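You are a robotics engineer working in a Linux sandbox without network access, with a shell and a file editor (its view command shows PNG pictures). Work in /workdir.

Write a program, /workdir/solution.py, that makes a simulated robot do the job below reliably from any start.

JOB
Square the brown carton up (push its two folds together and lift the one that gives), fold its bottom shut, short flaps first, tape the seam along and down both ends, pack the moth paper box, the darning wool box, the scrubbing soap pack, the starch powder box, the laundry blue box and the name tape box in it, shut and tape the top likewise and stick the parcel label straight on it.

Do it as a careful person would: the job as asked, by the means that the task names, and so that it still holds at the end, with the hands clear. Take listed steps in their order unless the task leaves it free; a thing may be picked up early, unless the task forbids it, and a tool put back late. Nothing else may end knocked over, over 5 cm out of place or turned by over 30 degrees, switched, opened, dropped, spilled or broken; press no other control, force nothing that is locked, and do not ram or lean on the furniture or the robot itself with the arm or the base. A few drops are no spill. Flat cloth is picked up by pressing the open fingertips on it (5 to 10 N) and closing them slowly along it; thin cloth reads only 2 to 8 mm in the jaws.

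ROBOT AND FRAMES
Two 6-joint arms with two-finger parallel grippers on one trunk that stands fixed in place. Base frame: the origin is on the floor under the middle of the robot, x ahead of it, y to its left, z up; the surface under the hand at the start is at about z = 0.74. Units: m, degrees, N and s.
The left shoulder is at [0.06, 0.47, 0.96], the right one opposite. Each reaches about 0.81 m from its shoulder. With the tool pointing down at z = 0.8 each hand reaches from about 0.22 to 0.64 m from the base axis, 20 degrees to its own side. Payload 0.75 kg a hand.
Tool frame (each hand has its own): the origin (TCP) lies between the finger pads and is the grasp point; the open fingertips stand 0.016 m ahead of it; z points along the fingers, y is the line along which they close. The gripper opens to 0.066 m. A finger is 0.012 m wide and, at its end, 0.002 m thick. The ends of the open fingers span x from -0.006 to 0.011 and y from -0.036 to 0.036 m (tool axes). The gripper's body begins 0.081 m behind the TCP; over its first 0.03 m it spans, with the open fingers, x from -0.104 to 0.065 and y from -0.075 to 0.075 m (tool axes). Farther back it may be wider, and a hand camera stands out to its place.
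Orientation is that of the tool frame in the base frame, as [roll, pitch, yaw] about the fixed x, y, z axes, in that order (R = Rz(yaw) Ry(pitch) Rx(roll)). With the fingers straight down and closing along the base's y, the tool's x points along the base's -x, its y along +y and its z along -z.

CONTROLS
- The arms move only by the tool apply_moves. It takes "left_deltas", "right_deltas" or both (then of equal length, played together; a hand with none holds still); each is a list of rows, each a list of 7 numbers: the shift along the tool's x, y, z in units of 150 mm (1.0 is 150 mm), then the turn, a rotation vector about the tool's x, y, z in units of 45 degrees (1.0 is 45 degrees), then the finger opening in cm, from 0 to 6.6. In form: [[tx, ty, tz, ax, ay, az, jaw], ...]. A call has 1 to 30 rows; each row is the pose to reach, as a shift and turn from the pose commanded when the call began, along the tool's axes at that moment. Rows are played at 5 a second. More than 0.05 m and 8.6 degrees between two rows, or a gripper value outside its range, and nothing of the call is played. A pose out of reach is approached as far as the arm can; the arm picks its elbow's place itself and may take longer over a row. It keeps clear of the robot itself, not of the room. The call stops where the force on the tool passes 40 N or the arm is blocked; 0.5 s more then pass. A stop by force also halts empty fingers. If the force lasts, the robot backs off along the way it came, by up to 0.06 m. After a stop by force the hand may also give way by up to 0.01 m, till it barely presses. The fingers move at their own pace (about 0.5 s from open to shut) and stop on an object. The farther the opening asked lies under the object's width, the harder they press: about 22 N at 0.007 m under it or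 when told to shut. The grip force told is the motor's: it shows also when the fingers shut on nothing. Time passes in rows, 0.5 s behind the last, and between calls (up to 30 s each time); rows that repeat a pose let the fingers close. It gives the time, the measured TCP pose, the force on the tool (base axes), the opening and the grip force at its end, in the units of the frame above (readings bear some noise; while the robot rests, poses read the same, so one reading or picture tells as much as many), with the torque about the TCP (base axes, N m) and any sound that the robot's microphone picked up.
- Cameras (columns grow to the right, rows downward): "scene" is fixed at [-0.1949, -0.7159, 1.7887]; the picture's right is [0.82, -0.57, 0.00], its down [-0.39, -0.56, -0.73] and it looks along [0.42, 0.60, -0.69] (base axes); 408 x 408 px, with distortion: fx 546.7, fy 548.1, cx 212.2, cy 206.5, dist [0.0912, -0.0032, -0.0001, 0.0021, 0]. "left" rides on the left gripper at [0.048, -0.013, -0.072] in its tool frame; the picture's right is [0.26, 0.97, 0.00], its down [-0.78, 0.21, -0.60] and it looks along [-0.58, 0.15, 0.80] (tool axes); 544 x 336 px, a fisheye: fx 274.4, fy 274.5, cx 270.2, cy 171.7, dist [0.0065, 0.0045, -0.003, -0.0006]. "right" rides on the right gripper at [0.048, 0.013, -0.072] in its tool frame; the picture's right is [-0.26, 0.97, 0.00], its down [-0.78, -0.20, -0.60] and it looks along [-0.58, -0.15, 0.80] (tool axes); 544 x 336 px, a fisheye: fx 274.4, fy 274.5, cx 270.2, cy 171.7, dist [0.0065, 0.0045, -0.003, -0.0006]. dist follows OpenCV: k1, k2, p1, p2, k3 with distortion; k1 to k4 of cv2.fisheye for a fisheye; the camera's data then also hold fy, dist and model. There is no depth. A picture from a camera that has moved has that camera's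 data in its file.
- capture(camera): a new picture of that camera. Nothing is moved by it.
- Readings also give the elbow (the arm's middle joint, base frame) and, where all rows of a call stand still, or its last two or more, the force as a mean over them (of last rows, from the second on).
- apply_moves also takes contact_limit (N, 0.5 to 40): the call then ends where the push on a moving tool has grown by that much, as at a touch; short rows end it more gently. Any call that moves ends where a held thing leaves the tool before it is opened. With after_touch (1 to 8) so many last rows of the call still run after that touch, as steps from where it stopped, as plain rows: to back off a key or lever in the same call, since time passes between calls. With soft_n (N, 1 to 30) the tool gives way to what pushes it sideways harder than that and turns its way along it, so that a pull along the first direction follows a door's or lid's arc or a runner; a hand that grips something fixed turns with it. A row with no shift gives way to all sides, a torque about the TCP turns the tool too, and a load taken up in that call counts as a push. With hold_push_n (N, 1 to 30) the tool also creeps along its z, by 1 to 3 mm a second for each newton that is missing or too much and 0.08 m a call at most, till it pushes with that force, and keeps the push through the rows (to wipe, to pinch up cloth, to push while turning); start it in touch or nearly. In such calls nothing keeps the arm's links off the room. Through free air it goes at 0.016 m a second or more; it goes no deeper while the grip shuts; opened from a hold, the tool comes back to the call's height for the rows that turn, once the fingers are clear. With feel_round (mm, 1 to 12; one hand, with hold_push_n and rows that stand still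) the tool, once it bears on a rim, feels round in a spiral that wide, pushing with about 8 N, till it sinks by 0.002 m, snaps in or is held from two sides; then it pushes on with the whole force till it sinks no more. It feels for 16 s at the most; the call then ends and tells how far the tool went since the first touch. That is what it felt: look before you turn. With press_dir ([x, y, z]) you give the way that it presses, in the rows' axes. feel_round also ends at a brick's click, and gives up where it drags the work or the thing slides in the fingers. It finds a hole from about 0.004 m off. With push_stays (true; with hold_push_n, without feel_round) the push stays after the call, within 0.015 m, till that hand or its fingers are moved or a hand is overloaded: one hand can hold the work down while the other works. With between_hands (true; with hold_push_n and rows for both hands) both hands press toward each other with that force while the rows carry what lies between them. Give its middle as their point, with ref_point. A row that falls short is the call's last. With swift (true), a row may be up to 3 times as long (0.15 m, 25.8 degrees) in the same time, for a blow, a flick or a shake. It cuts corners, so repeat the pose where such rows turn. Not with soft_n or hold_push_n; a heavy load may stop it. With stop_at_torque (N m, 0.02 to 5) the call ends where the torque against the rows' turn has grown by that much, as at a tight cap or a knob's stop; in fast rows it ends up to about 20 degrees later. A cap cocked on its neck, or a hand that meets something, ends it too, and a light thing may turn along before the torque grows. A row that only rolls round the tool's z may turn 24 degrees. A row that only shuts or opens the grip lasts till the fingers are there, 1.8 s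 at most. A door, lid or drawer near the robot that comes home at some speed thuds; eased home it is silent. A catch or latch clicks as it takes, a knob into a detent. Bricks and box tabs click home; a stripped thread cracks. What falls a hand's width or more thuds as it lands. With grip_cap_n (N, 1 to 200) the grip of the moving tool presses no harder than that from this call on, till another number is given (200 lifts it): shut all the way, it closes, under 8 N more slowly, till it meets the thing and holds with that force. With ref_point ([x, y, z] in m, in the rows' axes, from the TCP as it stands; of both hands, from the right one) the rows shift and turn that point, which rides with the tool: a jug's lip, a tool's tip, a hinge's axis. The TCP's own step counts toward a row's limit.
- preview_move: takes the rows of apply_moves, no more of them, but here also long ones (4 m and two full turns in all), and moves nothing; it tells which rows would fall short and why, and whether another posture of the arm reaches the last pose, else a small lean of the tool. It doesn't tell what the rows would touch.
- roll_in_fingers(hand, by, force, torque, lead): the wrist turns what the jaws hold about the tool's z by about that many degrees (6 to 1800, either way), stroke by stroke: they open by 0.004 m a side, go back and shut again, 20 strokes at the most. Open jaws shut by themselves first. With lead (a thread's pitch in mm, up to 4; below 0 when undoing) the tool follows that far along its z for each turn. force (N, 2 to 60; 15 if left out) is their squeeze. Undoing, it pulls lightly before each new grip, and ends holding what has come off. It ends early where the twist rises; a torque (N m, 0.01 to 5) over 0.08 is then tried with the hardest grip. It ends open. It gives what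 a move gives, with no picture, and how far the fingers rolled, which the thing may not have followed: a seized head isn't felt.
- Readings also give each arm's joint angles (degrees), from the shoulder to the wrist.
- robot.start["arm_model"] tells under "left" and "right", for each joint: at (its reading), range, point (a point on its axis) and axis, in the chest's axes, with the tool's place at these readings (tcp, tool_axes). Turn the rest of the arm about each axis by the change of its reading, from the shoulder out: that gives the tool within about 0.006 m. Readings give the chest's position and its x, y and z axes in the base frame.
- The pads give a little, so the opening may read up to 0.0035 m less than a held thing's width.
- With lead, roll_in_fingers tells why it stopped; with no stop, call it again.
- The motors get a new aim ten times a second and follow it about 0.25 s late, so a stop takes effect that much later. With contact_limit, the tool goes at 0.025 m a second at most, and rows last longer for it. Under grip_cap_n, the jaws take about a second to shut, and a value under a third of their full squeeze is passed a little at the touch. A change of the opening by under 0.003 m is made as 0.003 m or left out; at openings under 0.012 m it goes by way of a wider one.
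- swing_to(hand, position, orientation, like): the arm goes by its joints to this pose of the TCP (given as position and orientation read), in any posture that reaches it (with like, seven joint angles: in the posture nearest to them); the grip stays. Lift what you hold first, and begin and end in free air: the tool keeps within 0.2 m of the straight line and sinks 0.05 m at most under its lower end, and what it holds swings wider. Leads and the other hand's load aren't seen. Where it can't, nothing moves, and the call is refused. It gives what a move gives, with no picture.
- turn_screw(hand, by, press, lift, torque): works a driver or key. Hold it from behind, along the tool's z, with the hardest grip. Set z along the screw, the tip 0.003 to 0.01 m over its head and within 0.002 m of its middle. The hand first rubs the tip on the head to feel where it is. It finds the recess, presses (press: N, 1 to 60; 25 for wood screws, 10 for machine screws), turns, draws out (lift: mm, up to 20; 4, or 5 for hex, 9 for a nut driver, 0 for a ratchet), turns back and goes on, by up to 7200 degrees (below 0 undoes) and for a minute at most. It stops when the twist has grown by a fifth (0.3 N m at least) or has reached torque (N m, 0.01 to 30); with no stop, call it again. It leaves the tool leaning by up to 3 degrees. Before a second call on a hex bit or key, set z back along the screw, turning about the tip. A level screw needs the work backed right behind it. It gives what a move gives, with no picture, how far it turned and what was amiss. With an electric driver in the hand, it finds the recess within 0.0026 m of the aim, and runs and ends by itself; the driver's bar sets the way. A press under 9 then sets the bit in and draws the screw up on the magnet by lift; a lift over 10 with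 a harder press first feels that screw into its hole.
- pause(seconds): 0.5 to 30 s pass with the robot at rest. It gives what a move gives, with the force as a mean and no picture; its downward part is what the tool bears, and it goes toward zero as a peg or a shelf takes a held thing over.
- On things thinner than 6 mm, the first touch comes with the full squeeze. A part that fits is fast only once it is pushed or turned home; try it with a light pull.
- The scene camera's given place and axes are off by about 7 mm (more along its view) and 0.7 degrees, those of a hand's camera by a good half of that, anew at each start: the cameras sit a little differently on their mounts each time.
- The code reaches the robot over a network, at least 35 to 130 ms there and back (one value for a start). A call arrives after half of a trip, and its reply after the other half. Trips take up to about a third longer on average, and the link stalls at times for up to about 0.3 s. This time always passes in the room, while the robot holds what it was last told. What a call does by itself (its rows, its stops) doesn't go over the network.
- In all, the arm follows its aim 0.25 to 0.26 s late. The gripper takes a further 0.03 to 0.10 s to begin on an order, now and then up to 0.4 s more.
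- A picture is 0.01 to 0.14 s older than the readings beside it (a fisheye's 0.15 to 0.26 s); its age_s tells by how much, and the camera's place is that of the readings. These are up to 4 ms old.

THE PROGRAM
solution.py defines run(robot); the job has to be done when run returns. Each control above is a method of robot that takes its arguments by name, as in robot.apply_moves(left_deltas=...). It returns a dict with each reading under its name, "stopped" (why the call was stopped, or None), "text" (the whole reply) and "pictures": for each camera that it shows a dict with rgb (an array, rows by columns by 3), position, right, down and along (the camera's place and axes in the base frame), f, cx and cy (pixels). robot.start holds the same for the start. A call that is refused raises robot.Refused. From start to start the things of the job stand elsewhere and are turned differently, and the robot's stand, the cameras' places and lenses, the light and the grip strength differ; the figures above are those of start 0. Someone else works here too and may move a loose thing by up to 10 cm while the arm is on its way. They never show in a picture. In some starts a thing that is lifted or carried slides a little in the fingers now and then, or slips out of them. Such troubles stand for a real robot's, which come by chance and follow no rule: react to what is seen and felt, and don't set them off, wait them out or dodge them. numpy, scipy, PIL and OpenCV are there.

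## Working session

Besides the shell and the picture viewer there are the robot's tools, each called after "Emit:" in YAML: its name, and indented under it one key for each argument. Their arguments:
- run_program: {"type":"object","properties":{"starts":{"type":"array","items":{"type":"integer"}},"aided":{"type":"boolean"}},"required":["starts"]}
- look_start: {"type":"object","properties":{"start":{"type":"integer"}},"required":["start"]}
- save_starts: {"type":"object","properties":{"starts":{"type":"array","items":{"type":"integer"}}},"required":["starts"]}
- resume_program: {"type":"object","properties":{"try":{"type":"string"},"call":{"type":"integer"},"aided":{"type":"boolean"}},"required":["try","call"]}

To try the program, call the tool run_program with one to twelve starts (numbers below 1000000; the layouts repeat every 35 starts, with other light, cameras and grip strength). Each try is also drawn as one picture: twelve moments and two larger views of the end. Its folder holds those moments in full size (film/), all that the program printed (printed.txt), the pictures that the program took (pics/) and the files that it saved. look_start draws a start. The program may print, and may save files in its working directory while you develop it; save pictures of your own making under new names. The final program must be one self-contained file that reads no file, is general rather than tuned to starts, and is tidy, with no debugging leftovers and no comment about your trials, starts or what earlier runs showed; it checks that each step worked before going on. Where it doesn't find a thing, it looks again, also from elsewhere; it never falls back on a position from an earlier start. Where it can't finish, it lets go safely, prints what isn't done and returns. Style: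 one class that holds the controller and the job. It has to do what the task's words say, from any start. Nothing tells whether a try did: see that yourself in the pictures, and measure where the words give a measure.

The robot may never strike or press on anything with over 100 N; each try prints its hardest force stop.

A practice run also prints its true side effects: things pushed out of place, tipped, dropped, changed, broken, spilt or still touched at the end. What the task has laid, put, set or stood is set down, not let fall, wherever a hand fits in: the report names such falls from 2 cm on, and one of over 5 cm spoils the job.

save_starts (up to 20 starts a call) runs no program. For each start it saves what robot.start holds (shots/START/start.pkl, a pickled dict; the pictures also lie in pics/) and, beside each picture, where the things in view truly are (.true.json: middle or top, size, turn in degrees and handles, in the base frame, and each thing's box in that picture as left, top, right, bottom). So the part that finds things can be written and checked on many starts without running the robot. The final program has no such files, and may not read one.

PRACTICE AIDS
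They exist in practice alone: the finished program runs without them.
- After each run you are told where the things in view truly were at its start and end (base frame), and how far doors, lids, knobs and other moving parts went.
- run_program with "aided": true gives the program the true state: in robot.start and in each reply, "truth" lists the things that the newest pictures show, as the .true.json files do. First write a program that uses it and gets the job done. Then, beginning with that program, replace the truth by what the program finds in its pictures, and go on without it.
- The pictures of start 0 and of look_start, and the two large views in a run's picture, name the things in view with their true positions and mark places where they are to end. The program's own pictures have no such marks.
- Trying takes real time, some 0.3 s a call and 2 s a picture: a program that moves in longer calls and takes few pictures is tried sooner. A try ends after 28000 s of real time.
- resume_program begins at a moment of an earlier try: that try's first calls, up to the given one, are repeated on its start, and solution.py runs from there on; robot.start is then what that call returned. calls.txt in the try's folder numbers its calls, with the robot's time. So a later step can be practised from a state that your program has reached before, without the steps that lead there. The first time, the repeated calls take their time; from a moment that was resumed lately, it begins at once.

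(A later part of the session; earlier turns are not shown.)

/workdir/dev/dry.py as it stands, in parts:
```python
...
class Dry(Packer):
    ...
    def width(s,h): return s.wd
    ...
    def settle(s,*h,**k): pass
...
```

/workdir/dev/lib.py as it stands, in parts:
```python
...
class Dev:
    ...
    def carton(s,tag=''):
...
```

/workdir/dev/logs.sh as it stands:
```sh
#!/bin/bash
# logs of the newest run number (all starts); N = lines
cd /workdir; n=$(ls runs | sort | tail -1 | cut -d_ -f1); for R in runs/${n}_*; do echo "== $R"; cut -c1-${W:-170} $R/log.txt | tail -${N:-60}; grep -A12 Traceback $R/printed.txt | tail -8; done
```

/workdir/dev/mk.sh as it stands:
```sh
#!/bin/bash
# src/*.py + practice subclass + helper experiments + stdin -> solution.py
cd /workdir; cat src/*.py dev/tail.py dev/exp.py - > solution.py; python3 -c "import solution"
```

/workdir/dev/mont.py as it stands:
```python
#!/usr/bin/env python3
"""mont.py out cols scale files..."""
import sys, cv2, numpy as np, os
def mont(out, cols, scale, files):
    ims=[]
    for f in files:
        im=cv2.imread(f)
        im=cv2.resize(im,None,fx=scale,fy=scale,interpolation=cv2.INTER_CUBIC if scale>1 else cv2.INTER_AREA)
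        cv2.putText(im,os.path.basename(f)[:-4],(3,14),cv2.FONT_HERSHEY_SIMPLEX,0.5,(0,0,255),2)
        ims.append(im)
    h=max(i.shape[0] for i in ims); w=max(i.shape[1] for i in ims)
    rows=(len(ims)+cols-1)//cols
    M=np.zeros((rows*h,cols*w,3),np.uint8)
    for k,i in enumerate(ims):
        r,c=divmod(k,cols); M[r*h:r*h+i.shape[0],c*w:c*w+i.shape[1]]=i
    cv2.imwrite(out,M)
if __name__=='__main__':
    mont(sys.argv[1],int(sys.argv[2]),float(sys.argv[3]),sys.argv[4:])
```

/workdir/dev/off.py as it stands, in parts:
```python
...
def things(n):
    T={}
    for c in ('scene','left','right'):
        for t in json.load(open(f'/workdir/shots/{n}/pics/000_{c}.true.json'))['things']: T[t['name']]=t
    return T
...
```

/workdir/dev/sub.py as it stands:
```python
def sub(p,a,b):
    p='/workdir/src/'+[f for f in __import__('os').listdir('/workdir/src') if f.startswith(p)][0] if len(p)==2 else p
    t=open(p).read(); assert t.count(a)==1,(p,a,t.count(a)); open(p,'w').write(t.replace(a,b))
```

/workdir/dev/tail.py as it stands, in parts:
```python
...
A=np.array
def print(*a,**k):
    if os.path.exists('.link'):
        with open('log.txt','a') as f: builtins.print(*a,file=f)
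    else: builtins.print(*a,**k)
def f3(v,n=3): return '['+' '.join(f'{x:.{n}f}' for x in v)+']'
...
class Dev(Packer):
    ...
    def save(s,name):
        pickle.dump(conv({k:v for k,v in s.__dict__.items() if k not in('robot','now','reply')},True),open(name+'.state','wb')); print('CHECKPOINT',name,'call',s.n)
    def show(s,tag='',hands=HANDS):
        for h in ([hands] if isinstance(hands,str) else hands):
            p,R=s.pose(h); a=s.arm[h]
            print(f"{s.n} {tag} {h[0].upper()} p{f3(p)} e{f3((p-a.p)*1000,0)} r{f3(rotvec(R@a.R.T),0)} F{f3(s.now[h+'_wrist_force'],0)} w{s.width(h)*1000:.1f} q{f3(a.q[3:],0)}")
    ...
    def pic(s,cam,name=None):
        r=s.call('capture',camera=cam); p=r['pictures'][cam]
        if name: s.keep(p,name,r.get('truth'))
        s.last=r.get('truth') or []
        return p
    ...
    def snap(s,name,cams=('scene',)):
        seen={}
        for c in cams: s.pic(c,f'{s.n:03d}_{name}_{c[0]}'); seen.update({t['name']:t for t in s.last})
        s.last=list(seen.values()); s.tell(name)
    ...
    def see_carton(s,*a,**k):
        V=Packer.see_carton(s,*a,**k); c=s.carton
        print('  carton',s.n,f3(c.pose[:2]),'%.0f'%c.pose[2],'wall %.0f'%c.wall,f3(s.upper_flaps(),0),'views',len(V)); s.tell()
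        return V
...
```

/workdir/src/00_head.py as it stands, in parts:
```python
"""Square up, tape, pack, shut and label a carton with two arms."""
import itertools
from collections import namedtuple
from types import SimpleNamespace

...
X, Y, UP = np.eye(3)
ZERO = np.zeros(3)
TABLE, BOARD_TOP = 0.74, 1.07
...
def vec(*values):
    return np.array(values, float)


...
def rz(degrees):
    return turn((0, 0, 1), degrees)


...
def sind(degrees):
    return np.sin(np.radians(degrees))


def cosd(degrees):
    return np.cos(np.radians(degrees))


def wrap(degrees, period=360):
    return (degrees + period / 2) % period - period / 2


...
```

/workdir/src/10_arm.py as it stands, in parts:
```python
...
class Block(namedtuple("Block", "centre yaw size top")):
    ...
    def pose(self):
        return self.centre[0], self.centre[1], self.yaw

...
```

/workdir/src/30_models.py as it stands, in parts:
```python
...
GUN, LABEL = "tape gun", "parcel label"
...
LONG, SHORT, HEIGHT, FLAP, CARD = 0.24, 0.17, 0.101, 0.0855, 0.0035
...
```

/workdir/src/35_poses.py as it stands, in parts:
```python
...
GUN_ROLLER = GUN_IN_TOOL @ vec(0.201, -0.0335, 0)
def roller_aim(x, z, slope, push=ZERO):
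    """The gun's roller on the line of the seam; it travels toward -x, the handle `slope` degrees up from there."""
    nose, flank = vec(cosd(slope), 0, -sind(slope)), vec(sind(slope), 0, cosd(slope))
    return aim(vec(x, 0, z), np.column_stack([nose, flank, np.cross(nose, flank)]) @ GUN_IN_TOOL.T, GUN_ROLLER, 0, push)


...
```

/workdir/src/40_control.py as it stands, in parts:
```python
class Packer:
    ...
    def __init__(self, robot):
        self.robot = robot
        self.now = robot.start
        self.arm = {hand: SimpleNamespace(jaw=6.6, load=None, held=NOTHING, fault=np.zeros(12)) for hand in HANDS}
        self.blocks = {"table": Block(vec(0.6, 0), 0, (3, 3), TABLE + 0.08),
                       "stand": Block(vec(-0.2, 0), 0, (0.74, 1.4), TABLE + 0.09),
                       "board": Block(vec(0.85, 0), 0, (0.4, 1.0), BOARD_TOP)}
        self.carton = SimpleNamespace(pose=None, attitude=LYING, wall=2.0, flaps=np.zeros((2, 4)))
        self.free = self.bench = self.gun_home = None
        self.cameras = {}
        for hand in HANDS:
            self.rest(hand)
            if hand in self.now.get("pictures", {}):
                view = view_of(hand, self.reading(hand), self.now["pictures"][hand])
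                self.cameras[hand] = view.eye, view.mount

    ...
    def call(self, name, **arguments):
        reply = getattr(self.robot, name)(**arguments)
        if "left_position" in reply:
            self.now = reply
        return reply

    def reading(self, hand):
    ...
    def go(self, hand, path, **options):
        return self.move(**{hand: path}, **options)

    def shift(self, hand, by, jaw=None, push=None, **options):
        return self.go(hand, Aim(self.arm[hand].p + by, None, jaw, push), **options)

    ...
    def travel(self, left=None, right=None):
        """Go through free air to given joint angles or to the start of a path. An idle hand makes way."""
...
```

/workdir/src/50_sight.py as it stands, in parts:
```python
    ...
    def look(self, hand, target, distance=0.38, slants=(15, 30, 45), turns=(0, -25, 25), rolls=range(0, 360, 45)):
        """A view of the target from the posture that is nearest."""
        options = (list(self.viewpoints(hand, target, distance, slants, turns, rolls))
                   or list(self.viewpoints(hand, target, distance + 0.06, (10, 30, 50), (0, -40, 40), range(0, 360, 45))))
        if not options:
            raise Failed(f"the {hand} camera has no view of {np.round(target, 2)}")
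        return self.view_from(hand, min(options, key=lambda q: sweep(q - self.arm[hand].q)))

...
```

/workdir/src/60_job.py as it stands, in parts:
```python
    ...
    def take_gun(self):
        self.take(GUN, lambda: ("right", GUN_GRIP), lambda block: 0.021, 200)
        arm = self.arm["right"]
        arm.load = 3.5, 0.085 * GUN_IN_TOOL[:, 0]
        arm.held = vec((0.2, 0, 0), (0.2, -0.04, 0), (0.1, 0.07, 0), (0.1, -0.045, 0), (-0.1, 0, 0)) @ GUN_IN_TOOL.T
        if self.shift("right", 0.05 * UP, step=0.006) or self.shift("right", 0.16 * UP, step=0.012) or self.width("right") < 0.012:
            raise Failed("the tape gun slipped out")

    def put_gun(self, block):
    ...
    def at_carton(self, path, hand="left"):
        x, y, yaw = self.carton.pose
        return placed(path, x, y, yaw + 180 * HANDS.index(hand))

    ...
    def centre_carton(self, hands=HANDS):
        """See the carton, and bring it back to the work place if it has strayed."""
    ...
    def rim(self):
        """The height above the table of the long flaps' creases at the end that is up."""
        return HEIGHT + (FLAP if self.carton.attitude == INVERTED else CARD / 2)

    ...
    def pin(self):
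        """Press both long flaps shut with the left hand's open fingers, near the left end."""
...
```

```bash
cd /workdir && dev/mk.sh <<'E'
def trial(robot):
    d=Dev(robot,'063_start5/c177')
    d.centre_carton(); d.take_gun(); place=d.blocks[GUN]; d.pin(); d.save('pinned')
    top=d.rim()+CARD/2
    at=lambda x,z,slope=110,push=ZERO: d.at_carton(roller_aim(x,top+z,slope,push))
    d.travel(right=[at(.17,.06),at(.15,-.05)]); d.go('right',at(.15,-.05)); d.settle('right'); d.show('free','right'); d.snap('free',('scene','right'))
    for x in (.135,.125,.115,.105,.095,.085):
        d.go('right',[at(.14,-.05),at(x,-.05,push=-6*X)],step=.006); d.show(f'x={x}','right')
        d.go('right',at(x,-.032,push=-6*X),step=.005); rip='rip' in d.reply['text']; d.show(f'rolled {rip}','right')
        if rip: break
        d.go('right',at(.15,-.032))
    d.snap('wall',('scene','right'))
    x-=.008
    d.go('right',[at(x,-.003,push=-6*X),at(.12,.012,push=-4*X),at(.12,.032),at(.09,.032),at(.09,.017,push=-5*UP)],step=.006); d.show('top','right')
    d.go('right',[at(.05,.017,push=-5*UP),at(-.02,.017,115,push=-5*UP)],step=.006); d.show('end','right')
    d.go('right',at(-.02,.17,115),step=.012); d.go('right',at(.2,.17)); d.shift('left',0.1*UP,push=ZERO); d.put_gun(place)
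    d.see_carton(); d.look('right',vec(*d.carton.pose[:2],.9)+.1*rz(d.carton.pose[2])[:,0],.3,(50,))
E
```

```text
(no output)
```

Emit:
resume_program:
  try: "063_start5"
  call: 177
  aided: true

```text
start 5: the program ran to its end; ended at 537 s after 47 calls; force stops 0; side effects: none; picture: runs/064_start5/film.png
truly, at the start (base frame, m): brown carton middle [0.403, 0.074, 0.742], turned -79.0 degrees; moth paper box middle [0.477, 0.498, 0.752], turned 127.0 degrees; brown carton inside top [0.359, 0.066, 0.828], turned -79.0 degrees; darning wool box middle [0.687, 0.393, 0.755], turned 31.0 degrees; scrubbing soap pack middle [0.443, 0.347, 0.757], turned 75.0 degrees; starch powder box middle [0.604, 0.106, 0.759], turned -163.0 degrees; laundry blue box middle [0.366, 0.48, 0.755], turned -98.0 degrees; name tape box middle [0.585, 0.244, 0.753], turned 147.0 degrees; parcel label middle [0.446, -0.499, 0.815], turned -71.0 degrees; brown carton front bottom flap middle [0.311, 0.057, 0.742], turned to 0.0 degrees (shut 90.0, open 0.0); brown carton left bottom flap middle [0.308, 0.092, 0.749], turned to 0.0 degrees (shut 90.0, open 0.0); brown carton back bottom flap middle [0.342, -0.11, 0.752], turned to 0.0 degrees (shut 90.0, open 0.0); brown carton left wall middle [0.396, 0.109, 0.749], turned to 2.0 degrees (shut 90.0, open 0.0); brown carton back wall middle [0.434, -0.093, 0.752], turned to 178.0 degrees (shut 90.0, open 0.0); brown carton left top flap middle [0.485, 0.125, 0.749], turned to 0.0 degrees (shut 90.0, open 0.0); brown carton front top flap middle [0.495, 0.092, 0.742], turned to 0.0 degrees (shut 90.0, open 0.0)
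truly, at the end (base frame, m): brown carton middle [0.289, 0.02, 0.876], turned -82.0 degrees; moth paper box middle [0.477, 0.498, 0.752], turned 127.0 degrees; brown carton inside top [0.375, 0.032, 0.921], turned -82.0 degrees; darning wool box middle [0.328, 0.339, 0.755], turned -88.0 degrees; scrubbing soap pack middle [0.443, 0.347, 0.757], turned 75.0 degrees; starch powder box middle [0.589, 0.421, 0.759], turned -155.0 degrees; laundry blue box middle [0.366, 0.48, 0.755], turned -98.0 degrees; name tape box middle [0.585, 0.244, 0.753], turned 147.0 degrees; parcel label middle [0.446, -0.499, 0.815], turned -71.0 degrees; brown carton left bottom flap middle [0.364, 0.109, 0.924], turned to 89.1 degrees (shut 90.0, open 0.0); brown carton right wall middle [0.391, -0.089, 0.876], turned to 89.8 degrees (shut 90.0, open 0.0); brown carton right bottom flap middle [0.386, -0.047, 0.924], turned to 89.1 degrees (shut 90.0, open 0.0); brown carton front bottom flap middle [0.331, 0.026, 0.935], turned to 78.8 degrees (shut 90.0, open 0.0); brown carton back bottom flap middle [0.419, 0.037, 0.935], turned to 78.8 degrees (shut 90.0, open 0.0); brown carton left wall middle [0.359, 0.152, 0.876], turned to 89.8 degrees (shut 90.0, open 0.0); brown carton right top flap middle [0.391, -0.089, 0.787], turned to 0.0 degrees (shut 90.0, open 0.0)
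truly, parts that move: brown carton front bottom flap turns from 90 (shut) to 0 (open) degrees: 0 at the start, 0 to 90.3 on the way, 78.8 at the end; brown carton left bottom flap turns from 90 (shut) to 0 (open) degrees: 0 at the start, 0 to 148.3 on the way, 89.1 at the end; brown carton back bottom flap turns from 90 (shut) to 0 (open) degrees: 0 at the start, 0 to 90.3 on the way, 78.8 at the end; brown carton left wall turns from 90 (shut) to 0 (open) degrees: 2 at the start, 2 to 135 on the way, 89.8 at the end; brown carton back wall turns from 90 (shut) to 0 (open) degrees: 178 at the start, 45 to 178 on the way, 90.2 at the end; brown carton left top flap turns from 90 (shut) to 0 (open) degrees: 0 at the start, 0 to 0 on the way, -0 at the end; brown carton front top flap turns from 90 (shut) to 0 (open) degrees: 0 at the start, 0 to 5.2 on the way, 1.7 at the end; brown carton back top flap turns from 90 (shut) to 0 (open) degrees: 0 at the start, -0.8 to 0.7 on the way, 0.6 at the end
```

```bash
cd /workdir && N=90 dev/logs.sh; ls runs/064_start5/*.png
```

```text
== runs/064_start5
  carton 182 [0.384 0.022] -81 wall 90 [54 85 53 85] views 2
   T  C[0.296 0.012 0.876] yaw-81.0 tilt90 babo=53 frbo=53 in[0.382 0.025 0.921] y-81 lebo=88 lewa=90 ribo=88 rito=-0 riwa=90
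  see 185 tape gun ok [0.544 -0.630] 15 err [-6 -4] -0 
CHECKPOINT pinned call 197
200 free R p[0.423 -0.225 1.055] e[0 0 -0] r[-0 -0 -0] F[3 1 -4] w21.7 q[-26 24 -122]
   T free C[0.296 0.012 0.876] yaw-81.0 tilt90 G[0.415 -0.217 0.991] yaw107.0 tilt88 h[[0.422, -0.232, 1.085]] babo=90 bawa=90 frbo=90 in[0.382 0.025 0.921] y-81 lebo=90 
203 x=0.135 R p[0.419 -0.209 1.056] e[-1 2 1] r[-1 -1 1] F[-1 -7 -6] w21.7 q[-30 25 -117]
204 rolled True R p[0.418 -0.207 1.073] e[-2 4 -1] r[-1 -0 1] F[2 -3 -8] w21.7 q[-27 29 -120]
   T wall C[0.296 0.012 0.876] yaw-81.0 tilt90 G[0.410 -0.201 1.008] yaw109.0 tilt88 h[[0.417, -0.213, 1.103]] babo=90 bawa=90 frbo=90 in[0.382 0.025 0.921] y-81 lebo=90 
  >> 207 heard: rip
207 top R p[0.413 -0.166 1.123] e[-0 -0 0] r[0 -0 -1] F[-0 0 1] w21.7 q[-28 40 -117]
  >> 208 heard: rip, snap
208 end R p[0.398 -0.073 1.114] e[-0 -1 0] r[-0 -0 -1] F[-2 -3 -2] w21.7 q[-36 42 -101]
  carton 222 [0.375 0.028] -82 wall 90 [90 85 90 85] views 2
   T  C[0.289 0.020 0.876] yaw-82.0 tilt90 babo=79 bawa=90 frbo=79 in[0.375 0.032 0.921] y-82 lebo=89 lewa=90 ribo=89 riwa=90
runs/064_start5/200_free_s.png
runs/064_start5/201_free_r.png
runs/064_start5/204_wall_s.png
runs/064_start5/205_wall_r.png
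runs/064_start5/film.png
runs/064_start5/v0180l.png
runs/064_start5/v0182r.png
runs/064_start5/v0185r.png
runs/064_start5/v0220l.png
runs/064_start5/v0222r.png
runs/064_start5/v0224r.png
```

```bash
cd /workdir && R=runs/064_start5 && python3 dev/mont.py tmp/m.png 3 1 $R/200_free_s.png $R/204_wall_s.png $R/205_wall_r.png $R/v0220l.png $R/v0222r.png $R/v0224r.png
```

```text
(no output)
```

View /workdir/tmp/m.png

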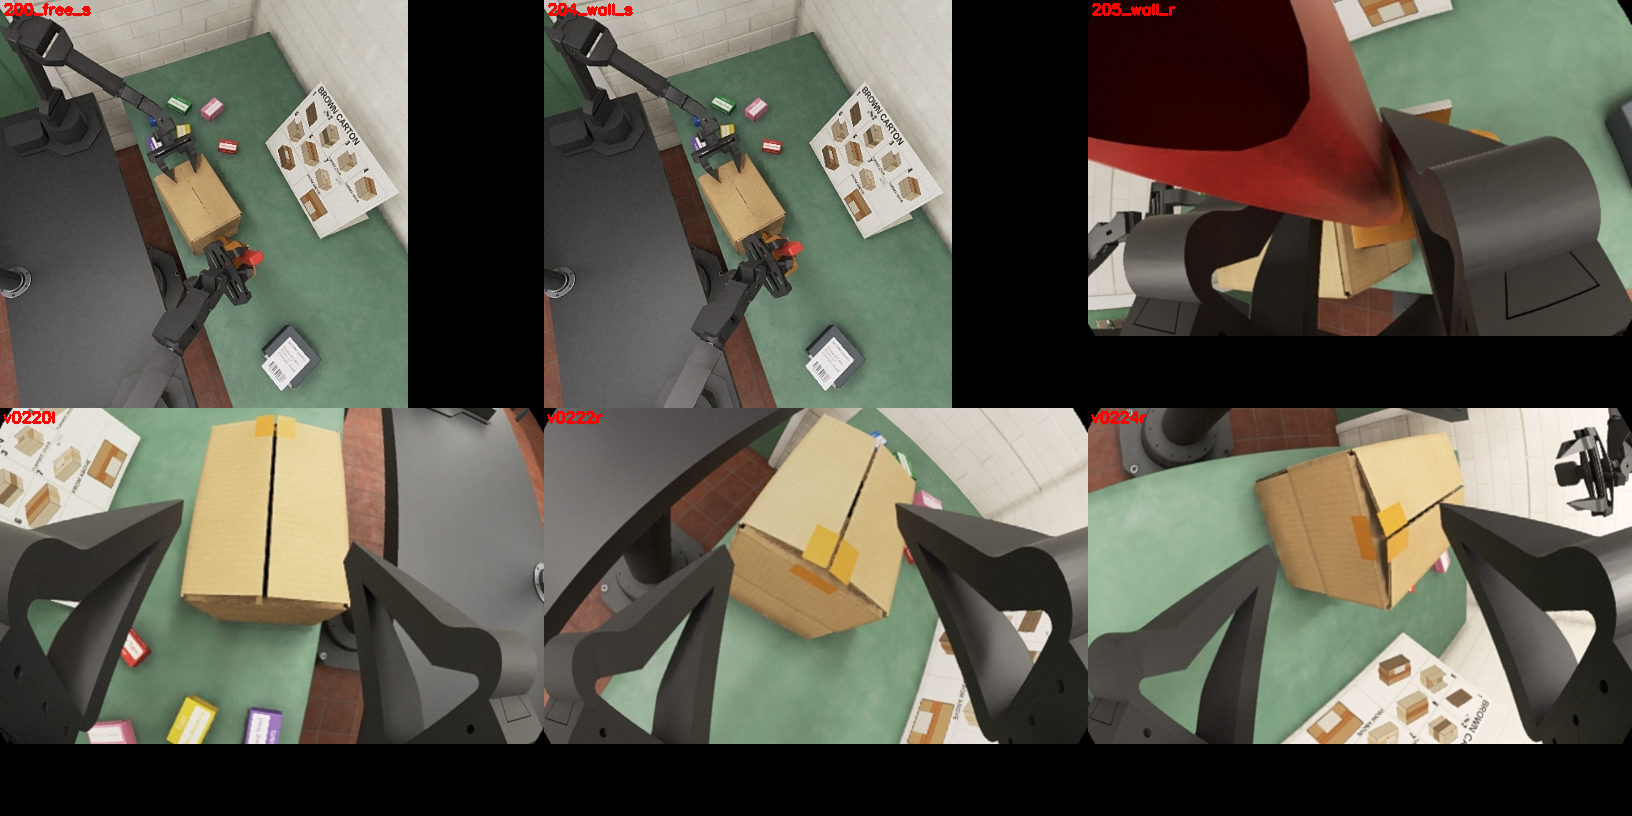

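```bash
cd /workdir && python3 - <<'E'
exec(open('dev/sub.py').read())
sub('40','''            self.now = reply
''','''            self.now = reply
        self.heard += re.findall(r"heard: (.*)", reply["text"])
''')
sub('40','''        self.cameras = {}
''','''        self.cameras, self.heard = {}, []
''')
sub('00','import itertools\n','import itertools\nimport re\n')
E
cat > dev/exp.py <<'E'
def roller(d,tag):
    d.pic('scene'); g=d.T['red tape gun']; c=d.T['brown carton inside']; s=rz(wrap(c['yaw']+90,180)-90)[:,0]; C=A(g['centre'])-A(c['top']); v=A(g['centre'])-A(g['handles'][0])
    al=np.degrees(np.arctan2(-v[2],v@s))+10.6; x=C@s+.142*cosd(al)-.051*sind(al); z=g['centre'][2]-.142*sind(al)-.051*cosd(al)-TABLE-d.rim()-CARD/2
    a=d.arm['right']; p,R=d.pose('right'); e=p+R@GUN_ROLLER-a.p-a.R@GUN_ROLLER
    print(d.n,tag,'true x %.0f z %.0f n %.0f slope %.0f'%(x*1e3,z*1e3,1e3*(C+1.5*v)@np.cross(UP,s),al),'err s %.0f z %.0f'%(e@s*1e3,e[2]*1e3),'F s %.0f z %.0f'%(A(d.now['right_wrist_force'])@s,d.now['right_wrist_force'][2]),'w %.1f'%(d.width('right')*1e3),d.heard,f3(c['top'][:2])); d.heard=[]
E
dev/mk.sh <<'E'
def trial(robot):
    d=Dev(robot,'063_start5/c177')
    d.centre_carton(); d.take_gun(); place=d.blocks[GUN]; d.pin()
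    top=d.rim()+CARD/2
    at=lambda x,z,slope=105,push=ZERO: d.at_carton(roller_aim(x,top+z,slope,push))
    d.travel(right=[at(.17,.06),at(.15,-.05)]); d.go('right',at(.15,-.05)); d.settle('right'); roller(d,'free')
    for x in (.135,.125,.115,.105,.095,.085):
        d.go('right',[at(.14,-.05),at(x,-.05,push=-6*X)],step=.006); roller(d,f'x={x}')
        d.go('right',at(x,-.032,push=-6*X),step=.005); rip='rip' in str(d.heard); roller(d,'rolled')
        if rip: break
        d.go('right',at(.15,-.032))
    d.go('right',at(x,-.015,push=-6*X),step=.006); roller(d,'wall')
    d.go('right',at(x,-.003,push=-6*X),step=.006); roller(d,'wall')
    d.go('right',[at(.12,.012,push=-4*X),at(.12,.032),at(.09,.032),at(.09,.017,push=-5*UP)],step=.006); roller(d,'top')
    for x,z in ((.07,.017),(.05,.012),(.03,.007),(.01,.002),(-.02,-.005)):
        d.go('right',at(x,z,110,push=-5*UP),step=.006); roller(d,f'{x} {z}')
    d.go('right',at(-.02,.17,115),step=.012); roller(d,'up'); d.go('right',at(.2,.17)); d.shift('left',0.1*UP,push=ZERO); d.put_gun(place)
    d.see_carton(); d.look('right',vec(*d.carton.pose[:2],.9)+.1*rz(d.carton.pose[2])[:,0],.3,(50,))
E
```

```text
(no output)
```

Emit:
resume_program:
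  try: "063_start5"
  call: 177
  aided: true

```text
start 5: the program ran to its end; ended at 543 s after 61 calls; force stops 0; side effects: none; picture: runs/065_start5/film.png
truly, at the start (base frame, m): brown carton middle [0.403, 0.074, 0.742], turned -79.0 degrees; moth paper box middle [0.477, 0.498, 0.752], turned 127.0 degrees; brown carton inside top [0.359, 0.066, 0.828], turned -79.0 degrees; darning wool box middle [0.687, 0.393, 0.755], turned 31.0 degrees; scrubbing soap pack middle [0.443, 0.347, 0.757], turned 75.0 degrees; starch powder box middle [0.604, 0.106, 0.759], turned -163.0 degrees; laundry blue box middle [0.366, 0.48, 0.755], turned -98.0 degrees; name tape box middle [0.585, 0.244, 0.753], turned 147.0 degrees; parcel label middle [0.446, -0.499, 0.815], turned -71.0 degrees; brown carton front bottom flap middle [0.311, 0.057, 0.742], turned to 0.0 degrees (shut 90.0, open 0.0); brown carton left bottom flap middle [0.308, 0.092, 0.749], turned to 0.0 degrees (shut 90.0, open 0.0); brown carton back bottom flap middle [0.342, -0.11, 0.752], turned to 0.0 degrees (shut 90.0, open 0.0); brown carton left wall middle [0.396, 0.109, 0.749], turned to 2.0 degrees (shut 90.0, open 0.0); brown carton back wall middle [0.434, -0.093, 0.752], turned to 178.0 degrees (shut 90.0, open 0.0); brown carton left top flap middle [0.485, 0.125, 0.749], turned to 0.0 degrees (shut 90.0, open 0.0); brown carton front top flap middle [0.495, 0.092, 0.742], turned to 0.0 degrees (shut 90.0, open 0.0)
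truly, at the end (base frame, m): brown carton middle [0.29, 0.019, 0.876], turned -82.0 degrees; moth paper box middle [0.477, 0.498, 0.752], turned 127.0 degrees; brown carton inside top [0.376, 0.031, 0.921], turned -82.0 degrees; darning wool box middle [0.328, 0.339, 0.755], turned -88.0 degrees; scrubbing soap pack middle [0.443, 0.347, 0.757], turned 75.0 degrees; starch powder box middle [0.589, 0.421, 0.759], turned -155.0 degrees; laundry blue box middle [0.366, 0.48, 0.755], turned -98.0 degrees; name tape box middle [0.585, 0.244, 0.753], turned 147.0 degrees; parcel label middle [0.446, -0.499, 0.815], turned -71.0 degrees; brown carton left bottom flap middle [0.365, 0.109, 0.923], turned to 90.3 degrees (shut 90.0, open 0.0); brown carton right wall middle [0.392, -0.09, 0.876], turned to 89.8 degrees (shut 90.0, open 0.0); brown carton right bottom flap middle [0.387, -0.047, 0.923], turned to 90.3 degrees (shut 90.0, open 0.0); brown carton left wall middle [0.359, 0.151, 0.876], turned to 89.8 degrees (shut 90.0, open 0.0); brown carton front bottom flap middle [0.333, 0.025, 0.927], turned to 90.3 degrees (shut 90.0, open 0.0); brown carton back bottom flap middle [0.419, 0.036, 0.927], turned to 90.3 degrees (shut 90.0, open 0.0); brown carton right top flap middle [0.392, -0.09, 0.787], turned to -0.0 degrees (shut 90.0, open 0.0)
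truly, parts that move: brown carton front bottom flap turns from 90 (shut) to 0 (open) degrees: 0 at the start, 0 to 90.3 on the way, 90.3 at the end; brown carton left bottom flap turns from 90 (shut) to 0 (open) degrees: 0 at the start, 0 to 90.3 on the way, 90.3 at the end; brown carton back bottom flap turns from 90 (shut) to 0 (open) degrees: 0 at the start, 0 to 90.3 on the way, 90.3 at the end; brown carton left wall turns from 90 (shut) to 0 (open) degrees: 2 at the start, 2 to 89.8 on the way, 89.8 at the end; brown carton back wall turns from 90 (shut) to 0 (open) degrees: 178 at the start, 90.2 to 178 on the way, 90.2 at the end; brown carton left top flap turns from 90 (shut) to 0 (open) degrees: 0 at the start, 0 to 0 on the way, -0 at the end; brown carton front top flap turns from 90 (shut) to 0 (open) degrees: 0 at the start, 0 to 1.7 on the way, 1.7 at the end; brown carton right bottom flap turns from 90 (shut) to 0 (open) degrees: 88.1 at the start, 88.1 to 90.3 on the way, 90.3 at the end
```

```bash
cd /workdir && N=90 dev/logs.sh | grep -v '>>'
```

```text
== runs/065_start5
  carton 182 [0.384 0.023] -81 wall 89 [54 85 53 85] views 2
   T  C[0.296 0.012 0.876] yaw-81.0 tilt90 babo=53 bawa=90 frbo=53 lebo=88 lewa=90 ribo=88 rito=-0 riwa=90
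  see 185 tape gun ok [0.544 -0.630] 15 err [-6 -4] -0 
201 free true x 145 z -49 n -6 slope 105 err s -0 z 3 F s -0 z -6 w 21.7 [] [0.382 0.025]
203 x=0.135 true x 136 z -54 n -8 slope 103 err s 2 z -1 F s 7 z -4 w 21.7 [] [0.382 0.025]
205 rolled true x 136 z -40 n -9 slope 102 err s -3 z -3 F s 3 z -7 w 22.0 ['rip'] [0.382 0.025]
207 wall true x 136 z -22 n -9 slope 102 err s -3 z -1 F s 3 z -7 w 22.0 [] [0.382 0.025]
209 wall true x 134 z -9 n -11 slope 103 err s -4 z -1 F s 3 z -8 w 22.0 [] [0.382 0.025]
211 top true x 87 z 13 n -4 slope 104 err s -1 z -0 F s -0 z 2 w 21.7 ['rip, rip'] [0.382 0.025]
213 0.07 0.017 true x 67 z 12 n -8 slope 109 err s -3 z 0 F s -3 z -2 w 21.7 [] [0.382 0.025]
215 0.05 0.012 true x 46 z 13 n -3 slope 110 err s -2 z 5 F s 3 z -1 w 21.7 ['rip'] [0.382 0.025]
217 0.03 0.007 true x 23 z 14 n 1 slope 111 err s -3 z 9 F s 4 z 1 w 21.7 ['rip'] [0.382 0.025]
219 0.01 0.002 true x 5 z 12 n 1 slope 111 err s -2 z 14 F s 3 z 3 w 21.7 ['rip'] [0.382 0.025]
221 -0.02 -0.005 true x -28 z 12 n 5 slope 112 err s -6 z 21 F s 4 z 6 w 21.7 ['rip'] [0.382 0.025]
223 up true x -24 z 168 n -4 slope 115 err s -1 z 2 F s 4 z -9 w 21.7 ['snap'] [0.382 0.025]
  carton 236 [0.376 0.027] -82 wall 90 [90 85 90 85] views 2
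   T  C[0.290 0.019 0.876] yaw-82.0 tilt90 babo=90 bawa=90 frbo=90 in[0.376 0.031 0.921] y-82 lebo=90 lewa=90 ribo=90 riwa=90
```

```bash
cd /workdir && dev/mk.sh <<'E'
def trial(robot):
    d=Dev(robot,'063_start5/c177')
    d.centre_carton(); d.take_gun(); place=d.blocks[GUN]; d.pin()
    top=d.rim()+CARD/2
    at=lambda x,z,slope=105,push=ZERO: d.at_carton(roller_aim(x,top+z,slope,push))
    d.travel(right=[at(.17,.06),at(.15,-.05)])
    for x,sl in ((.115,105),(.125,105),(.135,110),(.125,110),(.115,110),(.1,110),(.14,105),(.125,100),(.115,105)):
        d.go('right',at(.15,-.05,sl)); d.settle('right')
        d.go('right',[at(.14,-.05,sl),at(x,-.05,sl,push=-6*X)],step=.006); roller(d,f'x={x} {sl}')
        d.go('right',at(x,-.025,sl,push=-6*X),step=.005); rip='rip' in str(d.heard); roller(d,'    rolled')
        d.go('right',at(.26 if rip else .16,-.025,sl),step=.015)
    d.go('right',at(.2,.17)); d.shift('left',0.1*UP,push=ZERO); d.put_gun(place)
    d.look('right',vec(*d.carton.pose[:2],.9)+.1*rz(d.carton.pose[2])[:,0],.3,(50,))
E
```

```text
(no output)
```

Emit:
resume_program:
  try: "063_start5"
  call: 177
  aided: true

```text
start 5: the program ran to its end; ended at 586 s after 97 calls; force stops 0; side effects: none; picture: runs/066_start5/film.png
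truly, at the start (base frame, m): brown carton middle [0.403, 0.074, 0.742], turned -79.0 degrees; moth paper box middle [0.477, 0.498, 0.752], turned 127.0 degrees; brown carton inside top [0.359, 0.066, 0.828], turned -79.0 degrees; darning wool box middle [0.687, 0.393, 0.755], turned 31.0 degrees; scrubbing soap pack middle [0.443, 0.347, 0.757], turned 75.0 degrees; starch powder box middle [0.604, 0.106, 0.759], turned -163.0 degrees; laundry blue box middle [0.366, 0.48, 0.755], turned -98.0 degrees; name tape box middle [0.585, 0.244, 0.753], turned 147.0 degrees; parcel label middle [0.446, -0.499, 0.815], turned -71.0 degrees; brown carton front bottom flap middle [0.311, 0.057, 0.742], turned to 0.0 degrees (shut 90.0, open 0.0); brown carton left bottom flap middle [0.308, 0.092, 0.749], turned to 0.0 degrees (shut 90.0, open 0.0); brown carton back bottom flap middle [0.342, -0.11, 0.752], turned to 0.0 degrees (shut 90.0, open 0.0); brown carton left wall middle [0.396, 0.109, 0.749], turned to 2.0 degrees (shut 90.0, open 0.0); brown carton back wall middle [0.434, -0.093, 0.752], turned to 178.0 degrees (shut 90.0, open 0.0); brown carton left top flap middle [0.485, 0.125, 0.749], turned to 0.0 degrees (shut 90.0, open 0.0); brown carton front top flap middle [0.495, 0.092, 0.742], turned to 0.0 degrees (shut 90.0, open 0.0)
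truly, at the end (base frame, m): brown carton middle [0.295, 0.018, 0.876], turned -81.0 degrees; moth paper box middle [0.477, 0.498, 0.752], turned 127.0 degrees; brown carton inside top [0.38, 0.031, 0.921], turned -81.0 degrees; darning wool box middle [0.328, 0.339, 0.755], turned -88.0 degrees; scrubbing soap pack middle [0.443, 0.347, 0.757], turned 75.0 degrees; starch powder box middle [0.589, 0.421, 0.759], turned -155.0 degrees; laundry blue box middle [0.366, 0.48, 0.755], turned -98.0 degrees; name tape box middle [0.585, 0.244, 0.753], turned 147.0 degrees; parcel label middle [0.446, -0.499, 0.815], turned -71.0 degrees; brown carton left bottom flap middle [0.367, 0.108, 0.925], turned to 88.2 degrees (shut 90.0, open 0.0); brown carton front bottom flap middle [0.329, 0.023, 0.953], turned to 53.4 degrees (shut 90.0, open 0.0); brown carton back bottom flap middle [0.432, 0.037, 0.953], turned to 53.4 degrees (shut 90.0, open 0.0); brown carton left wall middle [0.361, 0.15, 0.876], turned to 89.0 degrees (shut 90.0, open 0.0); brown carton right bottom flap middle [0.394, -0.047, 0.925], turned to 88.2 degrees (shut 90.0, open 0.0); brown carton back wall middle [0.466, 0.043, 0.876], turned to 91.0 degrees (shut 90.0, open 0.0); brown carton right wall middle [0.4, -0.09, 0.876], turned to 89.0 degrees (shut 90.0, open 0.0)
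truly, parts that move: brown carton front bottom flap turns from 90 (shut) to 0 (open) degrees: 0 at the start, 0 to 90.3 on the way, 53.4 at the end; brown carton left bottom flap turns from 90 (shut) to 0 (open) degrees: 0 at the start, 0 to 90 on the way, 88.2 at the end; brown carton back bottom flap turns from 90 (shut) to 0 (open) degrees: 0 at the start, 0 to 90.3 on the way, 53.4 at the end; brown carton left wall turns from 90 (shut) to 0 (open) degrees: 2 at the start, 2 to 89.8 on the way, 89 at the end; brown carton back wall turns from 90 (shut) to 0 (open) degrees: 178 at the start, 90.2 to 178 on the way, 91 at the end; brown carton left top flap turns from 90 (shut) to 0 (open) degrees: 0 at the start, 0 to 0 on the way, -0 at the end; brown carton front top flap turns from 90 (shut) to 0 (open) degrees: 0 at the start, 0 to 1.7 on the way, 1.6 at the end; brown carton right bottom flap turns from 90 (shut) to 0 (open) degrees: 88.1 at the start, 88.1 to 90 on the way, 88.2 at the end
```

```bash
cd /workdir && N=90 dev/logs.sh | grep -v '>>'
```

```text
== runs/066_start5
  carton 182 [0.384 0.022] -81 wall 90 [54 85 53 85] views 2
   T  C[0.296 0.012 0.876] yaw-81.0 tilt90 babo=53 bawa=90 frbo=53 lebo=88 lewa=90 ribo=88 rito=-0 riwa=90
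  see 185 tape gun ok [0.544 -0.630] 15 err [-6 -4] -0 
204 x=0.115 105 true x 135 z -62 n -7 slope 99 err s 8 z -2 F s 7 z -5 w 22.6 ['rip'] [0.382 0.025]
206     rolled true x 135 z -39 n -12 slope 99 err s 5 z -3 F s 4 z -7 w 22.9 ['rip'] [0.382 0.025]
212 x=0.125 105 true x 134 z -61 n -1 slope 102 err s 6 z -3 F s 7 z -4 w 22.0 ['snap'] [0.382 0.025]
214     rolled true x 135 z -39 n -3 slope 101 err s 2 z -4 F s 4 z -7 w 22.3 ['rip'] [0.382 0.025]
218 x=0.135 110 true x 134 z -59 n 2 slope 108 err s -4 z -0 F s 5 z -6 w 22.0 ['snap'] [0.382 0.025]
220     rolled true x 135 z -38 n -1 slope 107 err s -4 z -3 F s 2 z -7 w 22.0 [] [0.382 0.025]
226 x=0.125 110 true x 135 z -62 n 6 slope 106 err s 5 z -3 F s 6 z -5 w 22.0 [] [0.382 0.025]
228     rolled true x 134 z -39 n 3 slope 106 err s 3 z -3 F s 3 z -6 w 22.3 ['rip'] [0.382 0.025]
  !! 228 right LIMIT [16 -20 121 16 28 -175]
  !! 229 right LIMIT [16 -20 121 16 28 -175]
234 x=0.115 110 true x 134 z -69 n 6 slope 103 err s 7 z -5 F s 8 z -5 w 22.9 ['snap'] [0.382 0.025]
236     rolled true x 136 z -48 n 4 slope 102 err s 4 z -7 F s 5 z -7 w 22.9 ['rip'] [0.382 0.025]
  !! 236 right LIMIT [16 -20 121 16 28 -175]
  !! 237 right LIMIT [16 -20 121 16 28 -175]
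241 x=0.1 110 true x 135 z -75 n 14 slope 101 err s 16 z -6 F s 9 z -4 w 23.5 ['snap'] [0.382 0.025]
243     rolled true x 136 z -55 n 10 slope 100 err s 12 z -9 F s 6 z -7 w 23.8 [] [0.382 0.025]
249 x=0.14 105 true x 134 z -61 n 11 slope 104 err s -2 z -0 F s 5 z -3 w 21.7 ['rip'] [0.382 0.025]
251     rolled true x 136 z -42 n 8 slope 103 err s -5 z -3 F s 4 z -7 w 22.0 [] [0.383 0.025]
255 x=0.125 100 true x 135 z -68 n 16 slope 96 err s 6 z -3 F s 8 z -5 w 22.3 [] [0.383 0.025]
257     rolled true x 135 z -46 n 11 slope 96 err s 1 z -5 F s 4 z -7 w 22.3 [] [0.383 0.025]
261 x=0.115 105 true x 135 z -75 n 20 slope 98 err s 6 z -4 F s 8 z -5 w 22.9 ['snap'] [0.383 0.025]
263     rolled true x 135 z -54 n 15 slope 97 err s 3 z -6 F s 4 z -7 w 23.2 [] [0.383 0.025]
```

```bash
cd /workdir && python3 dev/mont.py tmp/m.png 3 1 $(ls runs/065_start5/v*.png | tail -2) $(ls runs/066_start5/v*.png | tail -1)
```

```text
(no output)
```

View /workdir/tmp/m.png

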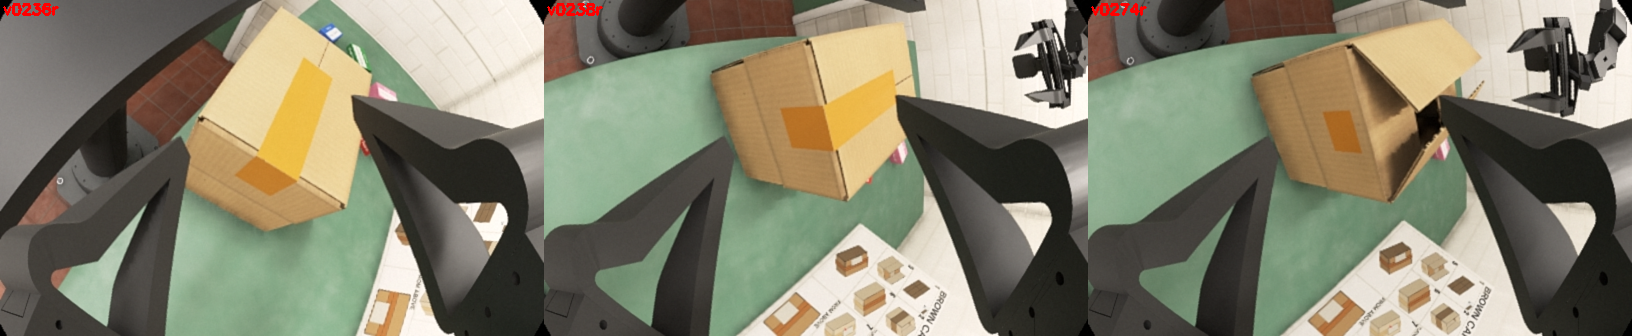

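```bash
cd /workdir && ls runs/051_start5 | head -30; grep -n "label" -i dev/exp_old.py | head; for r in 050 051; do f=$(ls runs/${r}_start5/*.py 2>/dev/null | head -1); echo $f; [ -n "$f" ] && tail -32 $f | cut -c1-260; done; python3 - <<'E'
exec(open('/workdir/dev/off.py').read())
for n in range(35):
    l=things(n)[LABEL]; print(n,f3(l['centre'][:2],2),'%.0f'%wrap(l['yaw']+90,180),end=' | ')
E
```

```text
198_high_l.json
198_high_l.png
200_touch_l.json
200_touch_l.png
203_laid_l.json
203_laid_l.png
204_laid_r.json
204_laid_r.png
208_pressed_l.json
208_pressed_l.png
211_free_l.json
211_free_l.png
212_free_r.json
212_free_r.png
215_off_l.json
215_off_l.png
216_off_s.json
216_off_s.png
calls.txt
data.pkl
film
film.png
log.txt
pics
pressed.state
printed.txt
solution.py
132:def others(d): return [t for t in d.last if not t['name'].startswith(('brown carton','goal')) and not t['name'].endswith(('box','pack','label','feeder'))]
147:def lab(d): return [(t['centre'],t['yaw'],t['tilt'],t.get('foot_top_z')) for t in d.last if t['name']=='parcel label']
runs/050_start5/solution.py
    G=rz(yaw); R=G@DOWN; p=A(centre)+G@A([u,-0.0175,-0.003])
    d.travel(right=Aim(p+0.14*UP,R,6.6)); d.settle('right'); d.snap('above',['right']); d.go('right',Aim(p+0.04*UP)); d.settle('right'); d.go('right',Aim(p),step=0.01); d.settle('right'); d.grip('right',0,6); d.show('grip','right')
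    a=d.arm['right']; K=gunK(); a.load=(3.5,0.085*K[:,0]); a.held=A([(0.2,0,0),(0.1,0.07,0),(0.1,-0.045,0),(-0.1,0,0)])@K.T
    d.shift('right',0.05*UP,step=0.006); d.shift('right',0.16*UP,step=0.012); d.show('lifted','right')
def others(d): return [t for t in d.last if not t['name'].startswith(('brown carton','goal')) and not t['name'].endswith(('box','pack','label','feeder'))]
def roller_truth(d):
    g=[t for t in d.last if t['name']=='red tape gun']
    if not g: return None
    g=g[0]; w=(d.pose('right')[1]@gunK())[:,2]; m=A(g['centre'])-A(g['handles'][0]); u=turn(w,-10.6)@unit(m); v=np.cross(w,u)
    return A(g['centre'])+0.142*u-0.051*v, np.degrees(np.arctan2(-u[2],-u@np.cross(w,UP)))
def rt(d,c,s,tag=''):
    d.pic('right'); r=roller_truth(d); n=np.cross(UP,s); p,R=d.pose('right'); m=p+R@gunK()@A([0.201,-0.0335,0]); L=lambda x:f3([(x-c)@s*1000,(x-c)@n*1000,x[2]*1000],0)
    print(d.n,tag,'true',r and (L(r[0]),round(r[1])),'read',L(m),'F',f3(d.now['right_wrist_force'],0),'w',round(d.width('right')*1000,1))
def put_gun(d,centre,yaw,u=-0.055):
    G=rz(yaw); R=G@DOWN; p=A(centre)+G@A([u,-0.0175,-0.003]); U=G[:,0]
    arc=lambda b:Aim(p+0.2*(UP*sind(b)+U*(1-cosd(b))),R)
    d.travel(right=Aim(arc(41).p+0.1*UP,R)); d.go('right',Aim(arc(41).p+0.02*UP)); d.settle('right')
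    d.go('right',[arc(b) for b in (41,30,20,10,0)],step=0.01); a=d.arm['right']; a.load=None; a.held=np.zeros((0,3)); d.show('put','right')
    d.grip('right',5,3); d.shift('right',0.15*UP); d.snap('put',['right']); print(others(d))
def lab(d): return [(t['centre'],t['yaw'],t['tilt'],t.get('foot_top_z')) for t in d.last if t['name']=='parcel label']
def eye(h,at,frm):
    z=unit(at-frm); sg=1 if h=='right' else -1; C=np.column_stack([[-0.26*sg,0.97,0],[-0.78,-0.2*sg,-0.6],[-0.58,-0.15*sg,0.8]])
    r=unit(np.cross(z,UP)); return [Aim(frm-R@A([0.048,0.013*sg,-0.072]),R,6.6) for R in (Rotation.from_matrix(np.column_stack([k*r,np.cross(z,k*r),z])@np.linalg.inv(C)).as_matrix() for k in (1,-1))]
def run(robot):
    d=Dev(robot,'048_start5/half'); L=A([0.446,-0.499,0.815]); u=rz(19)[:,0]; v=np.cross(UP,u); g=20
    z=u*cosd(g)-UP*sind(g); R=axes(z,UP); P=L-0.057*u+0.012*u
    a=lambda back,up=0,jaw=2.4:aim(P-back*u+up*UP,R,TIP,jaw)
    print(postures('right',*a(0.03)[:2]))
    d.travel(right=[a(0.04,0.1),a(0.04),a(0)]); d.go('right',a(0.03)); d.settle('right'); d.snap('before',['right']); d.show('','right')
    d.go('right',a(0),step=0.006); d.settle('right'); d.snap('at',['right']); d.grip('right',0,6); d.snap('grip',['right']); d.show('grip','right'); print(lab(d))
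    d.go('right',a(0.03,0.01,0),step=0.005); d.snap('pull',['right']); d.show('pull','right');print(lab(d))
    d.go('right',a(0.03,0.08,0),step=0.01); d.snap('up',['right','scene']); d.show('up','right');print(lab(d)); d.save('label')
runs/051_start5/solution.py
    a=d.arm['right']; K=gunK(); a.load=(3.5,0.085*K[:,0]); a.held=A([(0.2,0,0),(0.1,0.07,0),(0.1,-0.045,0),(-0.1,0,0)])@K.T
    d.shift('right',0.05*UP,step=0.006); d.shift('right',0.16*UP,step=0.012); d.show('lifted','right')
def others(d): return [t for t in d.last if not t['name'].startswith(('brown carton','goal')) and not t['name'].endswith(('box','pack','label','feeder'))]
def roller_truth(d):
    g=[t for t in d.last if t['name']=='red tape gun']
    if not g: return None
    g=g[0]; w=(d.pose('right')[1]@gunK())[:,2]; m=A(g['centre'])-A(g['handles'][0]); u=turn(w,-10.6)@unit(m); v=np.cross(w,u)
    return A(g['centre'])+0.142*u-0.051*v, np.degrees(np.arctan2(-u[2],-u@np.cross(w,UP)))
def rt(d,c,s,tag=''):
    d.pic('right'); r=roller_truth(d); n=np.cross(UP,s); p,R=d.pose('right'); m=p+R@gunK()@A([0.201,-0.0335,0]); L=lambda x:f3([(x-c)@s*1000,(x-c)@n*1000,x[2]*1000],0)
    print(d.n,tag,'true',r and (L(r[0]),round(r[1])),'read',L(m),'F',f3(d.now['right_wrist_force'],0),'w',round(d.width('right')*1000,1))
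def put_gun(d,centre,yaw,u=-0.055):
    G=rz(yaw); R=G@DOWN; p=A(centre)+G@A([u,-0.0175,-0.003]); U=G[:,0]
    arc=lambda b:Aim(p+0.2*(UP*sind(b)+U*(1-cosd(b))),R)
    d.travel(right=Aim(arc(41).p+0.1*UP,R)); d.go('right',Aim(arc(41).p+0.02*UP)); d.settle('right')
    d.go('right',[arc(b) for b in (41,30,20,10,0)],step=0.01); a=d.arm['right']; a.load=None; a.held=np.zeros((0,3)); d.show('put','right')
    d.grip('right',5,3); d.shift('right',0.15*UP); d.snap('put',['right']); print(others(d))
def lab(d): return [(t['centre'],t['yaw'],t['tilt'],t.get('foot_top_z')) for t in d.last if t['name']=='parcel label']
def eye(h,at,frm):
    z=unit(at-frm); sg=1 if h=='right' else -1; C=np.column_stack([[-0.26*sg,0.97,0],[-0.78,-0.2*sg,-0.6],[-0.58,-0.15*sg,0.8]])
    r=unit(np.cross(z,UP)); return [Aim(frm-R@A([0.048,0.013*sg,-0.072]),R,6.6) for R in (Rotation.from_matrix(np.column_stack([k*r,np.cross(z,k*r),z])@np.linalg.inv(C)).as_matrix() for k in (1,-1))]
def run(robot):
    d=Dev(robot,'050_start5/label'); c=A([0.412,0.004,0.929]); s=rz(-88)[:,0]; t=-s; n=np.cross(UP,s)
    F=c+0.0*s-0.035*n
    def a(ang,g=22,up=0,jaw=0,back=0): return aim(F-(0.102*cosd(ang)+back)*t+UP*(0.102*sind(ang)+up),axes(t*cosd(g)-UP*sind(g),UP),TIP,jaw)
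    d.travel(left=Aim(c+0.13*t+0.08*UP-0.035*n,axes(s*0.7-UP*0.7,-n),0),right=[a(36,up=0.06),a(36),a(3)]); d.settle('right')
    def see(tag): d.snap(tag,['left']); print(tag,lab(d),f3(d.point('right',TIP)))
    see('high'); d.go('right',a(36,up=0.005),step=0.01); see('touch'); d.go('right',[a(x) for x in (30,20,10,4)],step=0.006); d.settle('right'); see('laid'); d.snap('laid',['right'])
    R=axes(s*0.5-UP*0.86,-n); p=lambda x,up,f=0:aim(F+x*s+UP*up,R,TIP,0,-UP*f)
    d.go('left',p(0.02,0.03)); d.go('left',[p(0.02,0),p(0.02,0,5)],step=0.006); d.go('left',p(0.07,0,5),step=0.008); see('pressed'); d.save('pressed')
    d.go('right',[a(4,jaw=0.8)]*3); d.go('right',a(4,jaw=0.8,back=0.03),step=0.005); see('free'); d.snap('free',['right'])
    d.go('left',p(0.07,0.06)); d.go('right',a(4,jaw=0.8,back=0.1,up=0.04)); see('off'); d.snap('off',['scene'])
0 [0.34 -0.34] -32 | 1 [0.51 -0.46] 0 | 2 [0.58 -0.39] -25 | 3 [0.51 -0.35] 0 | 4 [0.57 -0.51] -1 | 5 [0.45 -0.50] 19 | 6 [0.47 -0.44] -13 | 7 [0.45 -0.55] 23 | 8 [0.42 -0.43] -26 | 9 [0.46 -0.51] 0 | 10 [0.47 -0.46] -34 | 11 [0.60 -0.43] -7 | 12 [0.62 -0.36] -3 | 13 [0.36 -0.55] 32 | 14 [0.44 -0.52] -35 | 15 [0.59 -0.46] -32 | 16 [0.37 -0.48] -25 | 17 [0.56 -0.51] 0 | 18 [0.63 -0.46] 1 | 19 [0.38 -0.45] 37 | 20 [0.33 -0.51] 7 | 21 [0.38 -0.50] -7 | 22 [0.50 -0.46] 1 | 23 [0.47 -0.45] 1 | 24 [0.46 -0.35] 0 | 25 [0.51 -0.46] 0 | 26 [0.51 -0.41] 0 | 27 [0.57 -0.47] 20 | 28 [0.56 -0.49] 6 | 29 [0.65 -0.41] -26 | 30 [0.51 -0.46] 0 | 31 [0.46 -0.35] 0 | 32 [0.46 -0.37] 5 | 33 [0.53 -0.45] 1 | 34 [0.51 -0.56] 0 | 
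```

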